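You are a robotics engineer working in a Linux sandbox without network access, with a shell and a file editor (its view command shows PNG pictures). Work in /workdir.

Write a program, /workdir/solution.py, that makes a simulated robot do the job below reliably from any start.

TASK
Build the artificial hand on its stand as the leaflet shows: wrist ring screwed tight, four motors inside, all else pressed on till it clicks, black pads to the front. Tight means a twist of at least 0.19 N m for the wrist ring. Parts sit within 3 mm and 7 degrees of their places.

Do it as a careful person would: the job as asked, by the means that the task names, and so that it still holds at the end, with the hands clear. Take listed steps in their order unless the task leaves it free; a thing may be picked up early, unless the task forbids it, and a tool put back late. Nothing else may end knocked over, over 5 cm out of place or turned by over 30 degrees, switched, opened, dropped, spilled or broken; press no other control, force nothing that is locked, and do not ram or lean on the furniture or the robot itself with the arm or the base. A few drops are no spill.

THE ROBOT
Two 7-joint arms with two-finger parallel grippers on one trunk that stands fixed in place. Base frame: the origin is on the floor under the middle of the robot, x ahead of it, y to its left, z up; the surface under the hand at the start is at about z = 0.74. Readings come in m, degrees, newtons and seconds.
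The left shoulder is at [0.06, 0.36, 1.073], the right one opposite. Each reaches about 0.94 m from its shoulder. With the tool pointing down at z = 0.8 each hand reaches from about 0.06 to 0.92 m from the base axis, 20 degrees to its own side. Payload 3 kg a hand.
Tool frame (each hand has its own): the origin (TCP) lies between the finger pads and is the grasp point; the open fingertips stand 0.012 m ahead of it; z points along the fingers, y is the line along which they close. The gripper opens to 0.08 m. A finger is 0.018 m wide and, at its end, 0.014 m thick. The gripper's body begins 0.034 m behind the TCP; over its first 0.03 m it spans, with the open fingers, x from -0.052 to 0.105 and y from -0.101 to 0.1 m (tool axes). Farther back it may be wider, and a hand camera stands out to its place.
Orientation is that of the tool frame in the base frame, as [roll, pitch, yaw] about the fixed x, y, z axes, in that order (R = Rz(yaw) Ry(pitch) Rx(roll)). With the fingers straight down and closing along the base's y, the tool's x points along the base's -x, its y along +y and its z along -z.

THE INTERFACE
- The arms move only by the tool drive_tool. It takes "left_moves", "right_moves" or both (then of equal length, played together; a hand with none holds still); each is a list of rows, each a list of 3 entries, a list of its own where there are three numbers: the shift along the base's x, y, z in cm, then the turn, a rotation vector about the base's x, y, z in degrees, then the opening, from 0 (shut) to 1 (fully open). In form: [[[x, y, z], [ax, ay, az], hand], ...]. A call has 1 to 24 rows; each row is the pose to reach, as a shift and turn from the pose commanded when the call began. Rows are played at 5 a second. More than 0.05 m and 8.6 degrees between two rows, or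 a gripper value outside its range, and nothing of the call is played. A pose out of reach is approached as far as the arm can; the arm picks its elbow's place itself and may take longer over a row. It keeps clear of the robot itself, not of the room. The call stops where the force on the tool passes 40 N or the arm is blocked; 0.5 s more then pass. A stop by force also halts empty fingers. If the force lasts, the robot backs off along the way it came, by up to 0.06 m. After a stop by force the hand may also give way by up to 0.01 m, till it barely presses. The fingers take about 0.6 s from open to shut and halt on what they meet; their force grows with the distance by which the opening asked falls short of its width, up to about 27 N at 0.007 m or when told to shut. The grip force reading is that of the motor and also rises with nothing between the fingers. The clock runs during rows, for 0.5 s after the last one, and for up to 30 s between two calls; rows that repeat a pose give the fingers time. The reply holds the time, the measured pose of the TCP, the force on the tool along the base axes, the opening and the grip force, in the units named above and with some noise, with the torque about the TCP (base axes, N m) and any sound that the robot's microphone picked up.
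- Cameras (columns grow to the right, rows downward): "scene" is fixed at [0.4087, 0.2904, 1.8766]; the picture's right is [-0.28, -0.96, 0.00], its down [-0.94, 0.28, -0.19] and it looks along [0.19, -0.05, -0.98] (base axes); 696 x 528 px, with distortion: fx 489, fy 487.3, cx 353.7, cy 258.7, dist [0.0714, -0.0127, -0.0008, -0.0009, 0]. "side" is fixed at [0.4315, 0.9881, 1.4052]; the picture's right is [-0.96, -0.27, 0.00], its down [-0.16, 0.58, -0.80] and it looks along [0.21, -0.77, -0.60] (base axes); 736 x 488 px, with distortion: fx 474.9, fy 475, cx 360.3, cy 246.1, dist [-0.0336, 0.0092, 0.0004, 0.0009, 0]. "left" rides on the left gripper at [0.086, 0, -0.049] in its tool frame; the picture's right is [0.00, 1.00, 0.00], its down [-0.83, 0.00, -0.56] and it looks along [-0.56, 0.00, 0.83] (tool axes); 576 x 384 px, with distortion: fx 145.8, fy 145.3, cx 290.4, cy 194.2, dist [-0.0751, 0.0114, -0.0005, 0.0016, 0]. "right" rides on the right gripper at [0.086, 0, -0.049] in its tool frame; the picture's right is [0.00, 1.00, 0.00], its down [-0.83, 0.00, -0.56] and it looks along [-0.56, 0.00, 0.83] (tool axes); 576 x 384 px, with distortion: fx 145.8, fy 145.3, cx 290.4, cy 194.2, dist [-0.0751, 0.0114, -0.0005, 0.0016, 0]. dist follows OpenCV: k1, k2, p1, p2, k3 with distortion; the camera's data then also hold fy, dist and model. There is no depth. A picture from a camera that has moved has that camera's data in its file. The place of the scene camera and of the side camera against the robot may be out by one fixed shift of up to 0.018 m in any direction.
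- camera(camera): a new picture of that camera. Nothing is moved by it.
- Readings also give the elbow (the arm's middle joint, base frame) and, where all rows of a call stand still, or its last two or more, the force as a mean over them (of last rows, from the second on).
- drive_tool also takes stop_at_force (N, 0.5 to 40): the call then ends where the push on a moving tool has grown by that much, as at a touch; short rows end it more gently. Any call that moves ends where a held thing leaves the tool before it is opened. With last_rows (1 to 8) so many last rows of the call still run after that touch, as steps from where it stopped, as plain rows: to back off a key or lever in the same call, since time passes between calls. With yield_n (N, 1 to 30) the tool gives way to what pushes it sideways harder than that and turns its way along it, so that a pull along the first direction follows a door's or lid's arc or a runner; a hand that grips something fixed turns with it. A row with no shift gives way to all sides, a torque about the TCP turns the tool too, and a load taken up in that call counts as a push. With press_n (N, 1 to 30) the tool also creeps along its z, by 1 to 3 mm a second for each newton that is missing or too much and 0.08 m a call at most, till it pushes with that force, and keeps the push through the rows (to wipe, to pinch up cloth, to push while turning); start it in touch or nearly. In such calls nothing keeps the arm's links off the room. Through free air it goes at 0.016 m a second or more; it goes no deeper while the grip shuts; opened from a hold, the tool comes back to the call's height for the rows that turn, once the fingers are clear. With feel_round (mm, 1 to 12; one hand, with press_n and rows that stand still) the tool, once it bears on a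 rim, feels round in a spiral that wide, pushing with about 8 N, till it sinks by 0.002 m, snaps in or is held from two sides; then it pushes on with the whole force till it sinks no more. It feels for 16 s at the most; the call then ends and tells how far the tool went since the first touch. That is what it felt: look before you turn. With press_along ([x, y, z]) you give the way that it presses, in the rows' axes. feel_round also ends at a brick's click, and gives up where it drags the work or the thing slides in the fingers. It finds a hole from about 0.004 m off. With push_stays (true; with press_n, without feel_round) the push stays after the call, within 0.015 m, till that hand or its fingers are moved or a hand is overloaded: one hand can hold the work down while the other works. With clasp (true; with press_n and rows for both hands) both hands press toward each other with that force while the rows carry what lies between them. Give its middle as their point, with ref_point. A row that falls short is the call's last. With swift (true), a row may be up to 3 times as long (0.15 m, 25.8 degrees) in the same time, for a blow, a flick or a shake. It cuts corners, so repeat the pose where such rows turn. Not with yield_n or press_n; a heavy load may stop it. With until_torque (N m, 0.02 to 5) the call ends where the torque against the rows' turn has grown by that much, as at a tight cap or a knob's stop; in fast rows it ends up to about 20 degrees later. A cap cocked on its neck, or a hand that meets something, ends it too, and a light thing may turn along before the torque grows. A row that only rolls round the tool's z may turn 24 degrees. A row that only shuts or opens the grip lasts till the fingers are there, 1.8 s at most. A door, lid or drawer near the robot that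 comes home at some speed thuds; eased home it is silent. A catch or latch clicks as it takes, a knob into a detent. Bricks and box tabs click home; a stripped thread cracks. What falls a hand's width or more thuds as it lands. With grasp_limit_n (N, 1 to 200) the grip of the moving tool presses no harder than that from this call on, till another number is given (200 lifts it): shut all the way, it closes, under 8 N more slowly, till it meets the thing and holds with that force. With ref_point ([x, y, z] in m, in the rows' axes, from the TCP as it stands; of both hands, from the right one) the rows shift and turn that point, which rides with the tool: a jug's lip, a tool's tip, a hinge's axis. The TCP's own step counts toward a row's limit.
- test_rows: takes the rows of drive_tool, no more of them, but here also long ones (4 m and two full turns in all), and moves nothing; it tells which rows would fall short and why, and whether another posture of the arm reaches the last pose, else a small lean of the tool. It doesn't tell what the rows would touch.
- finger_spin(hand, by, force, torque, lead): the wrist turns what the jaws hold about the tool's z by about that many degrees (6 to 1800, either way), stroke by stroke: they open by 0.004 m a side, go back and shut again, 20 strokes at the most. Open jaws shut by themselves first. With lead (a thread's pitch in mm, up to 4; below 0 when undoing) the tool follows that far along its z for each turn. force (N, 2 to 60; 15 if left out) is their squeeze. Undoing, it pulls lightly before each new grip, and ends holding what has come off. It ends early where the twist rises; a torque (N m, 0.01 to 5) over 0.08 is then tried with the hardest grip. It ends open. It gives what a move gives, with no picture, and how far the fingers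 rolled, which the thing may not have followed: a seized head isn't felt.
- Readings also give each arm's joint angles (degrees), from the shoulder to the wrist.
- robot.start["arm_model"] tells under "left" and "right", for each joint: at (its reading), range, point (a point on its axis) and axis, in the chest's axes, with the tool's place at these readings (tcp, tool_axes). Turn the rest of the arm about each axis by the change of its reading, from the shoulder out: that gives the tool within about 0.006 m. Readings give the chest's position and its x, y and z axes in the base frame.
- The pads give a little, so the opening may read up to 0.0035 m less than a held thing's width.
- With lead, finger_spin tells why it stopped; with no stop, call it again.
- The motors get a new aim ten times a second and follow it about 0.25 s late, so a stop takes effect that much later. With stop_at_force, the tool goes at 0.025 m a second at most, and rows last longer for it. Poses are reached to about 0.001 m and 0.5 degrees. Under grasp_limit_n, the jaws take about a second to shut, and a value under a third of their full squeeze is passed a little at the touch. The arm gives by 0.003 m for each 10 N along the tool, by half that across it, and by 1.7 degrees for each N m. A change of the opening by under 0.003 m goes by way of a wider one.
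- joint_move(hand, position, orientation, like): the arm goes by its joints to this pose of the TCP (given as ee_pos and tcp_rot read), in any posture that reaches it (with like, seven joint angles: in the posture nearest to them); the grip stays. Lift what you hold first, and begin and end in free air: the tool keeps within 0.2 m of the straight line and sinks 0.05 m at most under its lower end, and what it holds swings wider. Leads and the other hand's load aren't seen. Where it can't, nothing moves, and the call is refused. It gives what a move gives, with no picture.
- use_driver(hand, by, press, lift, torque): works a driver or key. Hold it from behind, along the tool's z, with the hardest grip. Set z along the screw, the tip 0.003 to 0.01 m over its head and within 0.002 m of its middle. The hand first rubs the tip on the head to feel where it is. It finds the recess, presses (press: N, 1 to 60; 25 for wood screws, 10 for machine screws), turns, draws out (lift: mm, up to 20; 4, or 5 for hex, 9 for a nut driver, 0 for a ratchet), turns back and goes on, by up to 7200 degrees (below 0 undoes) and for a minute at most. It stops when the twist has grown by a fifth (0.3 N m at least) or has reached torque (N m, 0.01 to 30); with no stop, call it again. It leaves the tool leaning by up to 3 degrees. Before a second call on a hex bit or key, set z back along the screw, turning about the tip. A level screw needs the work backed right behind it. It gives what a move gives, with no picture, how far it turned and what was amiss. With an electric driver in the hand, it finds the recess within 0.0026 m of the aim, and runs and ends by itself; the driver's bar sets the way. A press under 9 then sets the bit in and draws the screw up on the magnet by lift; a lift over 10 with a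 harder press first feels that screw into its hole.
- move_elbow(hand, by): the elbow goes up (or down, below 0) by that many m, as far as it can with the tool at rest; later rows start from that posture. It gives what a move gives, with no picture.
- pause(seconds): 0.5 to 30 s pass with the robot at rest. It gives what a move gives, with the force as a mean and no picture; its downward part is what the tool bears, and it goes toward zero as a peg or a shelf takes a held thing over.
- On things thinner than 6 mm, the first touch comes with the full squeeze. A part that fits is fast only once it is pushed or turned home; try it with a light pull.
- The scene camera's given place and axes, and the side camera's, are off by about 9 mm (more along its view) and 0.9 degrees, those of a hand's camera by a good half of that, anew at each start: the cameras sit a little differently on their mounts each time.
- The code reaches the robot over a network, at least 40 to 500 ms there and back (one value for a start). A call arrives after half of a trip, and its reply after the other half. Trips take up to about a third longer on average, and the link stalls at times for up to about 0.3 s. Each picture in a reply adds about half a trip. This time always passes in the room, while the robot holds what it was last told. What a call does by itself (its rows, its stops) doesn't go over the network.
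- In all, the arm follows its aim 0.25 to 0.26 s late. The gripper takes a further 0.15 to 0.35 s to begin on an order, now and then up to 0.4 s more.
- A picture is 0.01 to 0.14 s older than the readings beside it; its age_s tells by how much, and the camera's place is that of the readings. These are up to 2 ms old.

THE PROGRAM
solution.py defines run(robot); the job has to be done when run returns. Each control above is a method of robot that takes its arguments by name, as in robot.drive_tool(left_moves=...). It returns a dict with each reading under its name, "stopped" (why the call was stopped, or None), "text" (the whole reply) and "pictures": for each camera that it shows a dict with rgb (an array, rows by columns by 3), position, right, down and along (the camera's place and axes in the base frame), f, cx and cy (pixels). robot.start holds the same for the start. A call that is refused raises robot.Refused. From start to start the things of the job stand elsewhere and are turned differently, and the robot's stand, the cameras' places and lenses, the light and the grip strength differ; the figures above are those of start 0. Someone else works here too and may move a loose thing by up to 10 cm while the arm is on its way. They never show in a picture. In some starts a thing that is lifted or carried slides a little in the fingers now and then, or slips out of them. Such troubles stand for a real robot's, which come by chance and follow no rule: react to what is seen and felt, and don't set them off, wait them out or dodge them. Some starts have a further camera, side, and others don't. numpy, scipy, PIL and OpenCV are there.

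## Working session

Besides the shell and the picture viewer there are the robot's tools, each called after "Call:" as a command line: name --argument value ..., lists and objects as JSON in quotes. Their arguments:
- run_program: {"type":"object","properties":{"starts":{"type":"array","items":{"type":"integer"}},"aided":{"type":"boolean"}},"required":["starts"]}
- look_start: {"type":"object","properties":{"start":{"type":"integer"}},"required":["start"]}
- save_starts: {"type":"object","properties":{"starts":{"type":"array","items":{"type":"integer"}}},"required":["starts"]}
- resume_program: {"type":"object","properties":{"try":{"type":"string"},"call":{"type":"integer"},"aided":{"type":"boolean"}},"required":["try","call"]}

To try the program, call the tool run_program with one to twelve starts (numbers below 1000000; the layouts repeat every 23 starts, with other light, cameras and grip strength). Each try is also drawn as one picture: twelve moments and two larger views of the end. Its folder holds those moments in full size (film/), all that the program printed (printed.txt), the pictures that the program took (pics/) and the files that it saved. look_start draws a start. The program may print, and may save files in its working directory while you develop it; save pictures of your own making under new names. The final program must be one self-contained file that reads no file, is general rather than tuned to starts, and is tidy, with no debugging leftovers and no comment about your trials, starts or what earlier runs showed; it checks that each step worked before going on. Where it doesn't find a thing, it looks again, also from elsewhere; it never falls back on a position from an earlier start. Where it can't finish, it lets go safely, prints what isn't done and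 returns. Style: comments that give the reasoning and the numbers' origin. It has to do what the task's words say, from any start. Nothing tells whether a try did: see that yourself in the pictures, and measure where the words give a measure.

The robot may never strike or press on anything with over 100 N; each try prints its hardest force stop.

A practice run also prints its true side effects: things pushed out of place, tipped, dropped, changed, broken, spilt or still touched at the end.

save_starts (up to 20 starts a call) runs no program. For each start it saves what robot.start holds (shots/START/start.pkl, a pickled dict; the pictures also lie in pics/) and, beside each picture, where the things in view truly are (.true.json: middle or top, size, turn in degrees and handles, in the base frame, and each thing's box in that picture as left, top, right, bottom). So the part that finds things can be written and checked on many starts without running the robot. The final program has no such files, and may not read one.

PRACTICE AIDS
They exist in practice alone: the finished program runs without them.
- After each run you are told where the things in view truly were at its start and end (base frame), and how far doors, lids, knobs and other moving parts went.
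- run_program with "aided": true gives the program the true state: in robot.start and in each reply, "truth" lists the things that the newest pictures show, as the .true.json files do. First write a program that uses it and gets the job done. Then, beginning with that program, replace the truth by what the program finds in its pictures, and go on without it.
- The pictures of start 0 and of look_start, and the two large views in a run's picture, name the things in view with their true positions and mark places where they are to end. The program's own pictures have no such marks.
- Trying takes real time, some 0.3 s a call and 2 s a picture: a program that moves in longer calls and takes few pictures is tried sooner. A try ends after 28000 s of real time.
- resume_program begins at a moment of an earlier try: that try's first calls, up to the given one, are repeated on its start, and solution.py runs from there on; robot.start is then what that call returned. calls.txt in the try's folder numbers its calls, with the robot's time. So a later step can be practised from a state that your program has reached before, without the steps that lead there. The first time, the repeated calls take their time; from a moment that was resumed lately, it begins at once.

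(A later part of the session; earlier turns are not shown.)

```bash
cd /workdir; wc -l src/*; ls dev; ls runs | tail -20
```

```text
    16 src/00_head.py
   114 src/10_geometry.py
   175 src/20_arm.py
   182 src/30_shapes.py
   263 src/40_views.py
   146 src/45_kinds.py
   329 src/50_finding.py
   151 src/55_scene.py
   405 src/60_planning.py
   522 src/70_job.py
  2303 total
__pycache__
bench.py
build.py
cache
cache_old
cal.pkl
cal.py
calls.py
col.pkl
cont.py
data.py
det.log
det.py
dropper.py
drops.py
e.py
ed.py
ex.py
fails.txt
fit2.py
fitall.py
fitshape.py
geo.py
held.pkl
held.py
k1.log
k2.log
k3.log
k4.log
kin.py
lib.py
load.py
models.py
mon.log
rec.py
replay.py
rows.py
run.py
sheet.py
show.py
slides.py
sol.py
survey.py
t.py
t2.py
tr.sh
x0left.npy
x0right.npy
x3left.npy
x3right.npy
026_start26
026_start29
026_start32
026_start36
026_start38
026_start40
026_start41
026_start46
027_start24
027_start26
027_start30
027_start38
027_start40
027_start46
028_start26
028_start31
028_start34
028_start35
028_start37
028_start39
```

```bash
cd /workdir; cat src/00_head.py src/10_geometry.py src/20_arm.py
```

```text
"""Builds the artificial hand on its stand, in the order of the leaflet.

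Lengths are in metres and angles in degrees, but shapes are written in millimetres.
"""
import functools
import itertools

import cv2
import numpy as np
from scipy import ndimage
from scipy.optimize import least_squares
from scipy.spatial import ConvexHull
from scipy.spatial.transform import Rotation

TABLE = 0.74  # height of the table top, from the robot's description
MM = 1e-3
# ------------------------------------------------------------------------------------------
# Frames. A pose is a 4 x 4 matrix; most helpers also take stacks of them.
# ------------------------------------------------------------------------------------------

def rotation(vector):
    """Rotation matrices of rotation vectors given in radians."""
    vector = np.array(vector, float)
    return Rotation.from_rotvec(vector.reshape(-1, 3)).as_matrix().reshape(vector.shape + (3,))


def rotation_vector(matrix):
    matrix = np.array(matrix, float)
    return Rotation.from_matrix(matrix.reshape(-1, 3, 3)).as_rotvec().reshape(matrix.shape[:-1])


def frame(turn=np.eye(3), place=(0, 0, 0)):
    turn, place = np.asarray(turn, float), np.asarray(place, float)
    pose = np.zeros(np.broadcast_shapes(turn.shape[:-2], place.shape[:-1]) + (4, 4))
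    pose[..., :3, :3], pose[..., :3, 3], pose[..., 3, 3] = turn, place, 1
    return pose


def about(axis, degrees):
    """Pose that turns about the axis 'x', 'y' or 'z'."""
    return frame(rotation(np.radians(degrees)[..., None] * np.eye(3)['xyz'.index(axis)]))


def shift(x, y, z):
    return frame(place=(x, y, z))


def offset(x, y, z):
    """Pose that shifts by millimetres."""
    return shift(x * MM, y * MM, z * MM)


def nudge(step):
    """Pose of a small step: a shift and a rotation vector."""
    return frame(rotation(step[3:]), step[:3])


def inverse(pose):
    return np.linalg.inv(pose)


def carry(pose, points):
    """Points given in a frame, seen from outside it."""
    return points @ np.swapaxes(pose[..., :3, :3], -1, -2) + pose[..., None, :3, 3]


def unit(vectors):
    return vectors / np.maximum(np.linalg.norm(vectors, axis=-1, keepdims=True), 1e-12)


def square_up(matrix):
    """The rotation nearest to a matrix of rounded axes."""
    u, _, vt = np.linalg.svd(matrix)
    return u @ vt


def wrap(degrees):
    return (degrees + 180) % 360 - 180


def angle_between(a, b):
    return np.degrees(np.linalg.norm(rotation_vector(np.swapaxes(a, -1, -2)[..., :3, :3] @ b[..., :3, :3]), axis=-1))


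def distance(a, b):
    return np.linalg.norm(a[..., :3, 3] - b[..., :3, 3], axis=-1)


def raised(pose, height):
    return shift(0, 0, height) @ pose


DOWN = about('y', 180)  # fingers straight down, closing along the base's y


def tool_pose(place, heading, tilt=0):
    """Tool pointing down; its camera looks towards `heading`, and `tilt` leans the fingers that way."""
    return shift(*place) @ about('z', heading) @ about('y', -tilt) @ DOWN


def lean_of(tools):
    """Degrees from straight down."""
    return np.degrees(np.arccos(np.clip(-tools[..., 2, 2], -1, 1)))


def lean_and_heading(pose):
    """Splits a tool's orientation into its lean from straight down (a rotation vector) and its heading."""
    z = pose[..., :3, 2]
    axis = np.stack([z[..., 1], -z[..., 0], 0 * z[..., 0]], -1)
    lean = unit(axis) * np.arccos(np.clip(-z[..., 2:], -1, 1))
    upright = rotation(-lean) @ pose[..., :3, :3]
    return lean, np.degrees(np.arctan2(-upright[..., 1, 0], -upright[..., 0, 0]))


def blend(a, b, turn=None, step=0.04, count=1, erect=False):
    """Tool poses from a (left out) to b, near enough to each other to be rows of a move.

    The heading changes by `turn`, which may be the long way round; else by the least amount.
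    With `erect`, the tool points straight down half way.
    """
    (lean_a, heading_a), (lean_b, heading_b) = lean_and_heading(a), lean_and_heading(b)
    if turn is None:
        turn = wrap(heading_b - heading_a)
    angle = np.hypot(turn, 2 * max(lean_of(a), lean_of(b)) if erect else np.degrees(np.linalg.norm(lean_b - lean_a)))
    count = max(count, int(np.ceil(max(distance(a, b) / step, angle / 7.5))))  # rows may turn 8.6 degrees
    t = np.arange(1, count + 1)[:, None] / count
    leans = np.maximum(1 - 2 * t, 0) * lean_a + np.maximum(2 * t - 1, 0) * lean_b if erect else (1 - t) * lean_a + t * lean_b
    poses = frame(rotation(leans)) @ about('z', heading_a + t[:, 0] * turn) @ DOWN
    poses[:, :3, 3] = a[:3, 3] + t * (b - a)[:3, 3]
    return poses
# ------------------------------------------------------------------------------------------
# The arms
# ------------------------------------------------------------------------------------------

WIDEST = 0.08  # opening of the gripper


class Trouble(Exception):
    """A step didn't go as meant. The job looks again and tries once more."""


class Link:
    """Passes calls to the robot and keeps the newest readings, and the last sound."""

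    def __init__(self, robot):
        self.robot = robot
        self.readings = robot.start
        self.sound = None

    def call(self, name, **arguments):
        try:
            reply = getattr(self.robot, name)(**arguments)
        except self.robot.Refused as refusal:
            raise Trouble(f'{name} was refused: {refusal}')
        if 'left_ee_pos' in reply:
            self.readings = reply
        self.sound = reply.get('heard') or self.sound
        return reply


def flipped(joints):
    """Whether the hand is bent back past the forearm's line, after which the wrist's joints soon run out."""
    return (joints[..., 5] < 0) | (np.abs(joints[..., 4]) > np.radians(125))


class Arm:
    """One arm: its readings, its kinematics and its moves."""

    def __init__(self, link, side):
        self.link, self.side = link, side
        start = link.robot.start
        model = start['arm_model'][side]
        chest = frame(square_up(np.array(start['chest axes']).T), start['chest position'])
        self.zero = np.radians(model['at'])
        self.limits = np.radians(model['range'])
        self.points = carry(chest, np.array(model['point']))
        self.axes = unit(np.array(model['axis']) @ chest[:3, :3].T)
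        self.tool = chest @ frame(square_up(np.array(model['tool_axes']).T), model['tcp'])
        self.shoulder = self.points[0]
        self.opening = WIDEST  # what the fingers were last told

    def read(self, name):
        return self.link.readings[f'{self.side}_{name}']

    @property
    def pose(self):
        return frame(Rotation.from_euler('xyz', self.read('tcp_rot'), degrees=True).as_matrix(), self.read('ee_pos'))

    @property
    def joints(self):
        return np.radians(self.read('joint angles'))

    @property
    def width(self):
        return self.read('width')

    @property
    def push(self):
        """The force with which the hand bears down."""
        return self.link.readings.get(f'{self.side}_mean force', self.read('ft_force'))[2]

    @property
    def wound(self):
        """Whether the shoulder or the wrist has flipped over, or a joint other than the elbow is at its end."""
        return (flipped(self.joints) or np.abs(self.joints[[0, 2]]).max() > np.radians(95)
                or np.delete(np.abs(self.limits - self.joints[:, None]), 3, 0).min() < np.radians(2))

    def chain(self, joints):
        """For each row of joint angles: the tool's pose, and a point and the axis of every joint."""
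        pose, points, axes = frame(place=np.zeros((len(joints), 3))), [], []
        for i in range(7):
            points.append(carry(pose, self.points[i:i + 1])[:, 0])
            axes.append(pose[:, :3, :3] @ self.axes[i])
            turn = rotation((joints[:, i] - self.zero[i])[:, None] * self.axes[i])
            pose = pose @ frame(turn, self.points[i] - turn @ self.points[i])
        return pose @ self.tool, np.stack(points, 1), np.stack(axes, 1)

    def stretch(self, goals):
        """Distance from the shoulder to the wrist, which is 0.719 m with the elbow at its stop.

        By the arm model the wrist lies 0.207 m behind the TCP and 0.088 m off the tool's axis.
        """
        span = goals[..., :3, 3] - 0.207 * goals[..., :3, 2] - self.shoulder
        along = (span * goals[..., :3, 2]).sum(-1)
        return np.hypot(along, np.sqrt(np.maximum((span ** 2).sum(-1) - along ** 2, 0)) - 0.088)

    def correction(self, joints, goals, free=np.ones(7)):
        """The least change of the free joints that leads towards tool poses, and how far off these are.

        A turn counts as the way that it makes on a lever of 0.3 m.
        """
        pose, points, axes = self.chain(joints)
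        turn = rotation_vector(goals[:, :3, :3] @ np.swapaxes(pose[:, :3, :3], 1, 2))
        error = np.concatenate([(goals - pose)[:, :3, 3], 0.3 * turn], 1)
        rates = np.concatenate([np.cross(axes, pose[:, None, :3, 3] - points), 0.3 * axes], 2) * free[:, None]
        step = (rates @ np.linalg.solve(np.swapaxes(rates, 1, 2) @ rates + 1e-4 * np.eye(6), error[..., None]))[..., 0]
        return step / np.maximum(1, np.abs(step).max(1, keepdims=True) / 0.35), np.linalg.norm(error, axis=1)

    def track(self, poses):
        """The joint angles that the arm will take as it goes through tool poses, and how far it will miss each."""
        joints, passed, misses = self.joints[None], [], []
        for pose in poses:
            for _ in range(8):
                step, miss = self.correction(joints, pose[None])
                joints = np.clip(joints + step, *self.limits.T)
                if miss < 2 * MM:
                    break
            passed.append(joints)
            misses.append(miss)
        return np.vstack(passed), np.hstack(misses)

    def solve(self, goals):
        """Joint angles for tool poses, with the elbow up, and which of the poses they reach."""
        def bearing(poses):
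            span = poses[..., :3, 3] - 0.2 * poses[..., :3, 2] - self.shoulder
            return np.arctan2(span[..., 1], span[..., 0])

        def twist(poses):
            return np.radians(lean_and_heading(poses)[1]) - bearing(poses)

        joints = np.tile(self.zero, (len(goals), 1))
        joints[:, 0] += np.sign(self.axes[0, 2]) * (bearing(goals) - bearing(self.tool))
        joints[:, [2, 4]] = 0
        roll = self.zero[6] + np.sign(self.axes[6, 2]) * (twist(goals) - twist(self.tool))
        middle = self.limits[6].mean()
        joints[:, 6] = middle + np.radians(wrap(np.degrees(roll - middle)))
        free = np.array([1, 1, 0, 1, 1, 1, 1])  # the third joint would swing the elbow aside
        margin = np.radians([5, 3, 5, 5, 10, 10, 12])  # the arm's own choice of posture differs a little
        for _ in range(25):
            step, miss = self.correction(joints, goals, free)
            joints = np.clip(joints + step, self.limits[:, 0] + margin, self.limits[:, 1] - margin)
        return joints, (miss < 1 * MM) & ~flipped(joints)

    def turn_to(self, goal):
        """The change of heading that leads to a pose without winding the last joint past its stop."""
        turn = wrap(lean_and_heading(goal)[1] - lean_and_heading(self.pose)[1])
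        roll = np.sign(self.axes[6, 2]) * np.degrees(self.solve(goal[None])[0][0, 6] - self.joints[6])
        return turn + 360 * round((roll - turn) / 360)

    def rows(self, poses):
        """Rows counted from the measured pose, which takes out the arm's steady error of about 1 mm."""
        now = self.pose
        turns = np.degrees(rotation_vector(poses[:, :3, :3] @ now[:3, :3].T))
        return [[(100 * (pose - now)[:3, 3]).tolist(), turn.tolist(), self.opening / WIDEST]
                for pose, turn in zip(poses, turns)]

    def play(self, poses, settle=0, **options):
        """Goes through the poses and rests `settle` rows at the last. Returns the last reply."""
        poses = np.concatenate([poses] + [poses[-1:]] * settle)
        for part in np.array_split(poses, -(-len(poses) // 22)):  # 22 rows turn less than 180 degrees
            reply = self.link.call('drive_tool', **{f'{self.side}_moves': self.rows(part)}, **options)
            if reply['stopped']:
                break
        return reply

    def go(self, goal, step=0.04, settle=0, **options):
        return self.play(blend(self.pose, goal, step=step), settle, **options)

    def stay(self, count=1, **options):
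        rows = [[[0, 0, 0], [0, 0, 0], self.opening / WIDEST]] * count
        return self.link.call('drive_tool', **{f'{self.side}_moves': rows}, **options)

    def set_fingers(self, opening):
        self.opening = min(opening, WIDEST)
        return self.stay()
```

```bash
cd /workdir; cat src/60_planning.py
```

```text
# ------------------------------------------------------------------------------------------
# Planning. Everything is treated as solid down to the table, so that where the hand fits, it
# can also come and go straight from above.
# ------------------------------------------------------------------------------------------

# Margins in mm round the fingers and round the rest of the hand, and what it costs to have no more.
GRADES = ((1, 1, 5), (2, 2, 2), (4, 4, 0.7), (4, 12, 0))
FULL_STRETCH = 0.716
STEEPEST = 61  # the tool's lean, beyond which the wrist comes near the table
HEADROOM = 15 * MM  # over what the hand passes; a part may slide down a little on the way
BACK = shift(0, 0, -0.045)  # along the tool's axis, far enough to get the fingers out from under a part's overhang
NEIGHBOURHOOD = 0.16  # the gripper's body is 0.2 m wide; a part farther off than this isn't in its way
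NO_WAY_ON = 40  # the cost of setting a part down where its next move can't start from
# Where no square grip is to be had, the hand comes askew, and the closing fingers turn and tip the part into line.
SKEWS = list(itertools.product((0, -15, 15, -30, 30, -40, 40), (0, -8, 8, -14, 14, -24, 24, -36, 36)))[1:]
FINGERTIP_TURNS = np.array([tool_pose((0, 0, 0), heading, tilt) for heading in range(0, 360, 30) for tilt in (0, 20, 40, 55)])


def askew(tools, turn, tip):
    """Tool poses turned about the vertical and tipped about their own x, both through the TCP."""
    return frame((about('z', turn) @ tools @ about('x', tip))[..., :3, :3], tools[..., :3, 3])


class Room:
    """The heights of all that the hand must keep clear of."""

    def __init__(self, floor, things):
        self.maps = {0: height_map(floor, things)}

    def widened(self, margin):
        """The map with everything wider by `margin` mm; squares and crosses by turns come close to a disc."""
        known = max(key for key in self.maps if key <= margin)
        heights = self.maps[known]
        for step in range(known, margin):
            heights = cv2.dilate(heights, cv2.getStructuringElement((cv2.MORPH_RECT, cv2.MORPH_CROSS)[step % 2], (3, 3)))
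        self.maps[margin] = heights
        return heights

    def coarse(self):
        return cv2.dilate(self.widened(12)[::8, ::8].copy(), cv2.getStructuringElement(cv2.MORPH_ELLIPSE, (13, 13)))

    def lift(self, tools, points, margin):
        """By how much each tool pose is too low for points that ride with it."""
        points = carry(tools.astype(np.float32), points.astype(np.float32))
        return (look_up(self.widened(margin), points) - points[..., 2]).max(-1)

    def shortfall(self, tools):
        """By how much each tool pose must be raised for the open hand to hover there."""
        return np.maximum(self.lift(tools, np.vstack([BODY, finger_points(WIDEST)]), 12) + HEADROOM, 0)

    def bumps(self, thing, poses):
        """Whether a part would run into something in other poses. What it seems to touch already doesn't count."""
        lifts = self.lift(np.concatenate([thing.pose[None], poses]), thing.kind.skin[0], 1)
        return lifts[1:] > max(lifts[0], 0) + 2 * MM

    def forearm_lift(self, arm, joints):
        """The same for the forearm and the wrist, which are about 60 mm in radius."""
        _, points, axes = arm.chain(joints)
        spine = points[:, 3, None] + np.linspace(0.3, 1, 7)[:, None] * (points[:, 5] - points[:, 3])[:, None]
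        spine = np.concatenate([spine, points[:, 6, None], points[:, 5, None] + [[-0.04], [0.04]] * axes[:, 5, None]], 1)
        return (look_up(self.coarse, spine) + 0.06 - spine[..., 2]).max(1)

    def rate(self, tools, widths, spans):
        """The cost of gripping or letting go at each tool pose (endless: no room), and how wide to open."""
        costs, openings, alive = np.full(len(tools), np.inf), np.zeros(len(tools)), np.arange(len(tools))
        for fingers, body, cost in GRADES:
            # Fingers that lean sideways need more room to come down past the part.
            opening = np.minimum(spans + 2 * (fingers + 2) * MM + 0.05 * np.abs(tools[:, 2, 1]), WIDEST)
            for gap in (opening, widths):
                alive = alive[self.lift(tools[alive], finger_points(gap[alive]), fingers) < -2 * MM]
            alive = alive[self.lift(tools[alive], BODY, body) < -(2 + body / 2) * MM]
            costs[alive], openings[alive] = cost, opening[alive]
        return costs, openings

    def admits(self, tools, openings):
        """Whether the open hand can come straight down to each tool pose."""
        return np.maximum(self.lift(tools, finger_points(openings), 2), self.lift(tools, BODY, 2)) < 0

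    def reach_costs(self, arm, tools, rise=0.045):
        """The cost for an arm to work at each tool pose; it must also be able to rise from there."""
        costs = np.full(len(tools), np.inf)
        stretch = np.maximum(arm.stretch(tools), arm.stretch(raised(tools, rise)) - 1 * MM)
        near = np.flatnonzero(stretch < FULL_STRETCH)
        if len(near):
            joints, reached = arm.solve(tools[near])
            reached &= self.forearm_lift(arm, joints) < 0
            roll = (joints[:, 6] - arm.limits[6].mean()) / np.ptp(arm.limits[6]) * 2
            cost = (np.maximum(stretch[near] - 0.69, 0) / 0.02) ** 2 + 0.3 * roll ** 2 + 2 * roll ** 12
            cost += 2 * (joints[:, 1] < np.radians(8))  # with the upper arm upright, the shoulder may flip over
            costs[near[reached]] = cost[reached]
        return costs

    def route(self, arm, goal, load=None):
        """Tool poses that lead to a goal over everything. `load` are points of the part in the hand.

        A part is carried low and over the table, so that it comes to no harm if it slips out.
        """
        start, turn, routes = arm.pose, arm.turn_to(goal), []
        points = np.vstack([BODY, *finger_points(np.linspace(arm.width, arm.opening, 3))] if load is None
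                           else [BODY, finger_points(arm.width), load])
        # The way bows towards the robot, round what is tall or far. A leaning tool may have to be
        # righted on the way, to keep the wrist from flipping.
        for bow, erect in itertools.product((0, 0.07, 0.14, 0.21), {False, max(lean_of(start), lean_of(goal)) > 15}):
            count = len(blend(start, goal, turn, count=int((distance(start, goal) + 2.5 * bow) / 0.035) + 1, erect=erect))
            fine = np.concatenate([start[None], blend(start, goal, turn, count=4 * count, erect=erect)])
            nearest_x = min(start[0, 3], goal[0, 3], 0.55 if load is None else 0.58)
            fine[:, 0, 3] = np.maximum(fine[:, 0, 3] - bow * np.sin(np.linspace(0, np.pi, len(fine))), nearest_x)
            if load is not None:
                fine[:, 2, 3] = min(start[2, 3], goal[2, 3])
            elif distance(start, goal) > 0.06:  # over any loose part, also one that was moved unseen
                fine[:, 2, 3] = np.maximum(fine[:, 2, 3], TABLE + 0.095)
            needed = fine[:, 2, 3] + np.maximum(self.lift(fine, points, 12) + HEADROOM, 0)
            rows, heights = fine[::4], ndimage.maximum_filter1d(needed, 7)[::4]
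            heights[[0, -1]] = np.maximum(heights[[0, -1]], [start[2, 3], goal[2, 3]])
            apart = np.abs(np.arange(count + 1) - np.arange(count + 1)[:, None])
            for _ in range(2):
                heights = np.minimum(np.maximum.accumulate(heights), np.maximum.accumulate(heights[::-1])[::-1])
                rows[:, 2, 3] = heights = (heights - 0.025 * apart).max(1)
                joints, misses = arm.track(np.concatenate([rows, goal[None]]))
                lifts = self.forearm_lift(arm, joints)
                heights = heights + np.maximum(lifts[:-1], 0)
                if lifts.max() < 0:
                    break
            flips = flipped(joints).any() and not arm.wound
            if misses[2:].max() < 10 * MM and max(lifts[2:]) < 20 * MM:
                routes.append((count + 200 * rows[:, 2, 3].max() + 100 * flips, rows))
                if not flips and rows[:, 2, 3].max() < max(start[2, 3], goal[2, 3]) + 0.06:
                    break
        if not routes:
            raise Trouble(f'the {arm.side} arm has no way there')
        rows = min(routes, key=lambda route: route[0])[1]
        # The arm lags behind its aim and would cut the corners, so it is given a row's rest at both.
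        up = [blend(start, rows[0], step=0.025), rows[:1]] if distance(start, rows[0]) > 4 * MM else []
        down = [rows[-1:], blend(rows[-1], goal, step=0.025)] if distance(rows[-1], goal) > 1 * MM else []
        return np.concatenate(up + [rows[1:]] + down)


@functools.cache
def landings(kind):
    """The poses in which a part may be set down, the best first.

    With each come the turns that it needs from there to stand, and the cost of each grip on the bare
    table. Where the hand can't tip it all the way, it is let go leaning, and drops onto its foot.
    """
    leans, grips, bare = np.array([12, -12, 24, -24]), kind.grips, Room(FLAT, [])
    poses = np.concatenate([kind.rests, about('x', leans) @ kind.rests[0], about('y', leans) @ kind.rests[0]])
    poses[:, 2, 3] -= carry(poses, kind.shape.corners)[..., 2].min(1)
    turns = np.r_[0, np.full(len(kind.rests) - 1, 9), np.tile(np.abs(leans) / 30, 2)]
    tools = raised(poses, TABLE)[:, None] @ grips.poses
    costs = np.where(lean_of(tools) < STEEPEST, (lean_of(tools) / 35) ** 2, np.inf)
    for row, poses_of_tool in zip(costs, tools):
        near = np.isfinite(row)
        row[near] += bare.rate(poses_of_tool[near], grips.widths[near], grips.spans[near])[0]
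    linked = np.isfinite(costs[:, None] + costs).any(-1)
    for _ in kind.rests:
        turns = np.minimum(turns, np.where(linked, turns + 1, 9).min(1))
    return [(poses[k], turns[k], costs[k]) for k in np.argsort(turns, kind='stable')]


class Move:
    """A part's way from where it is to a goal, in one hand."""

    def __init__(self, thing, arm, grip, twin, goal, openings, cost):
        self.thing, self.arm, self.grip, self.twin, self.goal, self.cost = thing, arm, grip, twin, goal, cost
        self.pick_opening, self.put_opening = openings
        grips = thing.kind.grips
        self.width, self.span = grips.widths[grip], grips.spans[grip]
        self.gripped = self.held = inverse(grips.poses[grip])  # the part in the tool frame, at first and now
        self.skew = (0, 0)

    @property
    def pick(self):
        return askew(self.thing.pose @ self.twin @ self.thing.kind.grips.poses[self.grip], *self.skew)

    @property
    def put(self):
        return self.goal @ inverse(self.held)


class Shove:
    """A push with shut fingers, from one tool pose to another: against a part's side, or `rolling` it by its top."""

    def __init__(self, thing, arm, start, end, cost, rolling=False):
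        self.thing, self.arm, self.start, self.end, self.cost, self.rolling = thing, arm, start, end, cost, rolling


def cheapest(moves, limit=np.inf):
    return min((move for move in moves if move and move.cost < limit), key=lambda move: move.cost, default=None)


class Planner:
    def __init__(self, scene, arms):
        self.scene, self.arms = scene, arms
        self.working = None  # the arm that is out over the table
        self.shunned = []  # spots where setting a part down went wrong
        self.failures = []  # arms and tool poses with which something went wrong in this step

    def room(self, *left_out):
        return Room(self.scene.floor, [thing for thing in self.scene.things if thing not in left_out])

    def airspace(self):
        """The room for passing over the table, where what is only suspected counts too."""
        return Room(self.scene.floor, self.scene.things + self.scene.suspected)

    def work_costs(self, room, tools, rise=0.045):
        """For each arm, the cost of working at tool poses. What is like a failed attempt comes last."""
        costs = np.array([room.reach_costs(arm, tools, rise) + (lean_of(tools) / 35) ** 2 for arm in self.arms])
        for arm, tool in self.failures * bool(len(tools)):
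            costs[self.arms.index(arm)] += 4 * ((distance(tools, tool) < 0.03) & (angle_between(tools, tool) < 25))
        return costs

    def rate(self, room, kind, poses, wanted=True, steepest=STEEPEST, skew=(0, 0), rise=0.045):
        """Costs by arm, pose of the part and grip, and the openings that go with them."""
        tools, slant = askew(poses[:, None] @ kind.grips.poses, *skew), np.radians(np.hypot(*skew))
        spans = kind.grips.spans / np.cos(slant) + 0.02 * np.tan(slant)  # what is between the fingers is 20 mm deep
        near = np.any([arm.stretch(tools) < FULL_STRETCH for arm in self.arms], 0)
        tried = np.nonzero((lean_of(tools) < steepest) & near & wanted)
        space, openings = np.full(near.shape, np.inf), np.zeros(near.shape)
        space[tried], openings[tried] = room.rate(tools[tried], kind.grips.widths[tried[1]], spans[tried[1]])
        free, costs = np.isfinite(space), np.full((len(self.arms),) + near.shape, np.inf)
        costs[:, free] = space[free] + self.work_costs(room, tools[free], rise)
        return costs, openings

    def picks(self, thing, room, wanted=True, skew=(0, 0)):
        """Costs of picking a thing up. Where the fingers can't come down past it, they must slide in from behind."""
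        poses, grips, itself = thing.pose @ thing.kind.twins, thing.kind.grips.poses, Room(FLAT, [thing])
        costs, openings = self.rate(room, thing.kind, poses, wanted, skew=skew)
        twin, grip = np.nonzero(np.isfinite(costs).any(0))
        tools = askew(poses[twin] @ grips[grip], *skew)
        clash = ~itself.admits(tools, openings[twin, grip])
        if not any(skew):
            costs[:, twin[clash], grip[clash]] += 3
            clash[clash] = ~self.way_behind(thing, room, tools[clash], openings[twin, grip][clash])
        else:  # the part needs room to swing, and the higher finger must not slip over its top
            clash |= room.bumps(thing, shift(0, 0, 8 * MM) @ tools @ inverse(grips[grip]))
            clash |= tools[:, 2, 3] + thing.kind.grips.widths[grip] / 2 * np.abs(tools[:, 2, 1]) > thing.top - 4 * MM
        costs[:, twin[clash], grip[clash]] = np.inf
        return costs, openings

    def way_behind(self, thing, room, tools, openings):
        """Whether the hand can come down behind each tool pose and slide in from there."""
        free = [room.admits(tools @ shift(*share * BACK[:3, 3]), openings) for share in (0.33, 0.67, 1)]
        return np.all(free, 0) & Room(FLAT, [thing]).admits(tools @ BACK, openings)

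    def entry(self, thing, tool, opening):
        """The tool pose, in the frame of a gripping one, that the open hand comes straight down to, and rises from."""
        tools, openings = tool[None], np.array([opening])
        if Room(FLAT, [thing]).admits(tools, openings) or not self.way_behind(thing, self.room(thing), tools, openings):
            return np.eye(4)
        return BACK

    def fits(self, kind, place, room):
        """Costs of putting a part into its place, over those next to it.

        The ring is spun about the tool's axis; for the others, 30 degrees of lean still press well.
        """
        rise = max(room.lift(place[None], kind.shape.corners, 12)[0] + HEADROOM, 0.045)
        return self.rate(room, kind, place @ kind.twins, steepest=1 if kind.name == 'wrist ring' else 31, rise=rise)

    def join(self, thing, picks, puts, goals):
        """The cheapest move out of ways to pick a thing up and ways to put it down; None if there is none."""
        change = np.array([0.5 * (arm is not self.working) for arm in self.arms])
        totals = picks[0].min(1) + puts[0].min(1) + thing.kind.grips.costs + change[:, None]
        arm, grip = np.unravel_index(totals.argmin(), totals.shape)
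        if np.isinf(totals[arm, grip]):
            return None
        twin, goal = picks[0][arm, :, grip].argmin(), puts[0][arm, :, grip].argmin()
        return Move(thing, self.arms[arm], grip, thing.kind.twins[twin], goals[goal],
                    (picks[1][twin, grip], puts[1][goal, grip]), totals[arm, grip])

    def direct(self, thing, place):
        room = self.room(thing)
        fits = self.fits(thing.kind, place, room)
        return self.join(thing, self.picks(thing, room, np.isfinite(fits[0]).any((0, 1))), fits, place @ thing.kind.twins)

    def spots(self, thing, room, place, avoided):
        """Free places for a part, well inside the table and clear of the growing hand; the handiest first."""
        cells = grid(10 * CELL, TABLE).reshape(-1, 3)
        space = look_up(room_around(room.widened(0)[::2, ::2] < TABLE + MM), cells) - thing.shape.radius / 1.3
        to_place = np.linalg.norm((cells - place[:3, 3])[:, :2], axis=1)
        costs = to_place + 0.3 * np.linalg.norm((cells - thing.middle)[:, :2], axis=1) + 4 * np.maximum(0.05 - space, 0)
        costs[(space < 0.012) | (to_place < 0.13) | (look_up(room_around(self.scene.top), cells) < 0.05)] = np.inf
        costs[np.min([arm.stretch(frame(DOWN[:3, :3], cells)) for arm in self.arms], 0) > FULL_STRETCH] = np.inf
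        for spot in self.shunned:
            costs += 0.3 * (np.linalg.norm((cells - spot)[:, :2], axis=1) < 0.06)
        for point in avoided:
            costs[np.linalg.norm((cells - point)[:, :2], axis=1) < NEIGHBOURHOOD] = np.inf
        while np.isfinite(costs.min()):
            spot = cells[costs.argmin()]
            costs[np.linalg.norm(cells - spot, axis=1) < 0.035] = np.inf
            yield spot

    def staging(self, thing, place, later, avoided=(), picks=None):
        """A move that sets a part down where it can go to its place from, or can at least be stood up.

        `later` are the things that will be in the way when its turn comes, `avoided` points to keep away from.
        """
        kind, room, then = thing.kind, self.room(thing), Room(self.scene.floor, later)
        picks = picks or self.picks(thing, room)
        fits, best = self.fits(kind, place, then)[0].min(1), None
        for rest, turns, rest_costs in landings(kind):
            # Of the grips that suit both the part as it is and this way of resting, the best few for each arm.
            costs = picks[0].min(1) + kind.grips.costs + rest_costs
            wanted = (np.isfinite(costs) & (costs <= np.sort(costs)[:, 11:12])).any(0)
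            if turns < 1:
                settled, ways_on = kind.rests[0], fits
            else:
                settled, ways_on = rest, np.min([[costs + 5 * fewer] for _, fewer, costs in landings(kind) if fewer < turns], 0)
            good = 0
            for spot in itertools.islice(self.spots(thing, room, place, avoided), 40 * wanted.any()):
                turned = shift(*spot) @ ANY_TURN
                puts = self.rate(room, kind, turned @ rest, wanted)
                if np.isinf(picks[0].min(1) + puts[0].min(1)).all():
                    continue
                onward = self.rate(then, kind, turned @ settled, np.isfinite(ways_on).any(0))[0]
                onward = np.minimum((onward + (ways_on + kind.grips.costs)[:, None]).min((0, 2)), NO_WAY_ON)
                if kind.twins is ANY_TURN and turns < 1:
                    onward[:] = onward.min()
                move = self.join(thing, picks, (puts[0] + onward[:, None] + 5 * turns, puts[1]), turned @ rest)
                best = move if best is None or move.cost < best.cost - 0.3 else best
                good += move.cost < NO_WAY_ON
                if good == 4:
                    break
            if best and (good or turns < 1):
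                break
        return best

    def skewed_staging(self, thing, place, later, avoided=()):
        """The same with the hand askew, by as little as leaves it a fair margin. Tipping a part is riskier than turning it."""
        room, moves = self.room(thing), []
        for turn, tip in SKEWS:
            picks = self.picks(thing, room, skew=(turn, tip))
            moves.append(((picks[0].min(1) + thing.kind.grips.costs).min() + np.hypot(turn / 3, tip) / 6, picks, (turn, tip)))
        for cost, picks, skew in sorted(moves, key=lambda move: move[0]):
            move = self.staging(thing, place, later, avoided, picks) if np.isfinite(cost) else None
            if move:
                move.skew = skew
                return move
        return None

    def roll(self, thing):
        """For a part that no grip suits as it lies: the fingertips bear on its top and draw it over towards its foot."""
        if max(landings(thing.kind), key=lambda landing: (landing[0] @ thing.kind.twins)[:, 2, :3].dot(thing.pose[2, :3]).max())[1] < 9:
            return None
        room, corners = self.room(thing), carry(thing.pose, thing.shape.corners)
        way = unit(np.cross(thing.pose[:3, 0], [0, 0, 1]))
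        way *= -np.sign(way @ thing.pose[:3, 2])
        starts = frame(FINGERTIP_TURNS[:, :3, :3], corners[corners[:, 2] > thing.top - 1.5 * MM].mean(0))
        tips = carry(FINGERTIP_TURNS, finger_points(0))
        starts[:, :3, 3] -= [points[points[:, 2] < points[:, 2].min() + MM].mean(0) for points in tips]
        ends = shift(*0.7 * (thing.top - thing.foot) * way) @ starts  # far enough to turn it by 40 degrees
        costs = np.maximum(*(self.work_costs(room, tools) + room.rate(raised(tools, -3 * MM), *np.zeros((2, len(tools))))[0]
                             for tools in (starts, ends)))
        arm, k = np.unravel_index(costs.argmin(), costs.shape)
        return cheapest([Shove(thing, self.arms[arm], starts[k], ends[k], costs[arm, k], rolling=True)])

    def shove(self, thing, place):
        """For a part that can't be gripped: a push towards a free spot, or to where it can be; None if there is none."""
        room, itself, kind, shoves = self.room(thing), Room(FLAT, [thing]), thing.kind, []
        spot = next(self.spots(thing, room, place, ()), place[:3, 3])
        points, fingers, inside = carry(thing.pose, thing.shape.wire(5 * MM)), finger_points(0), room_around(self.scene.top)
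        turns, length = FINGERTIP_TURNS, np.clip(thing.shape.radius, 0.03, 0.045)
        for way in about('z', np.arange(0, 360, 20))[:, :3, 0]:
            stages = frame(place=np.linspace(0.2, 1, 5)[:, None] * length * way) @ thing.pose
            moved = Thing(kind, stages[-1])
            if room.bumps(thing, stages).any() or look_up(inside, moved.middle) < 0.05:
                continue
            # The fingertips start 8 mm behind the part, as low as they may go all the way.
            behind = thing.middle + way * (((points - thing.middle) @ way).min() - 8 * MM)
            starts = frame(turns[:, :3, :3], behind - way * (carry(turns, fingers[fingers[:, 2] > -9 * MM]) @ way).max(1, keepdims=True))
            paths = frame(place=np.linspace(0, length + 8 * MM, 6)[:, None] * way) @ starts[:, None]
            lifts = np.maximum(room.lift(paths, fingers, 2) + 3 * MM, room.lift(paths, BODY, 4) + 5 * MM).max(1)
            lifts = np.maximum(lifts, np.maximum(itself.lift(starts, np.vstack([fingers, BODY]), 2), itself.lift(paths, BODY, 2).max(1)))
            overlaps = thing.top - carry(starts, fingers)[..., 2].min(1) - lifts
            paths[..., 2, 3] += lifts[:, None]
            costs = np.maximum(self.work_costs(room, paths[:, 0]), self.work_costs(room, paths[:, -1]))
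            costs += np.where(overlaps > 5 * MM, 0.02 / np.abs(overlaps), np.inf)
            arm, k = np.unravel_index(costs.argmin(), costs.shape)
            if np.isfinite(costs[arm, k]):
                prospect = min(self.picks(moved, room)[0].min(), 15) - 4 * way @ unit(spot - thing.middle)
                shoves.append(Shove(thing, self.arms[arm], paths[k, 0], paths[k, -1], costs[arm, k] + prospect))
        return cheapest(shoves)

    def viewpoints(self, point, count, back, height):
        """Arms and tool poses from which the hand cameras see a point from different sides.

        The camera is `back` from it, or farther where the arms fall short, and at least `height` above it.
        """
        room, views = self.airspace(), []
        headings, tilts, farther = np.array([(heading, *way) for heading in range(0, 360, 20)
                                             for way in ((0, 0), (20, 0), (20, 0.06), (35, 0.12))]).T
        tools = np.array([tool_pose(point + [0, 0, height], heading, tilt) for heading, tilt in zip(headings, tilts)])
        tools[:, :3, 3] -= tools[:, :3, :3] @ [0.086, 0, -0.049]  # the camera's place
        tools[:, :3, 3] -= (back + farther)[:, None] * about('z', headings)[:, :3, 0]
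        lifts = room.shortfall(tools)
        tools[:, 2, 3] += lifts
        costs = np.array([room.reach_costs(arm, tools) + 25 * lifts + 60 * farther + (arm is not self.working) for arm in self.arms])
        for _ in range(count):
            arm, k = np.unravel_index(costs.argmin(), costs.shape)
            if np.isfinite(costs[arm, k]):
                views.append((self.arms[arm] is not self.working, self.arms[arm].solve(tools[k:k + 1])[0][0, 6], self.arms[arm], tools[k]))
                costs += 8 * np.maximum(1 - np.abs(wrap(headings - headings[k])) * count / 360, 0)
                costs[:, k] = np.inf
        return [view[2:] for view in sorted(views, key=lambda view: view[:2])]
```

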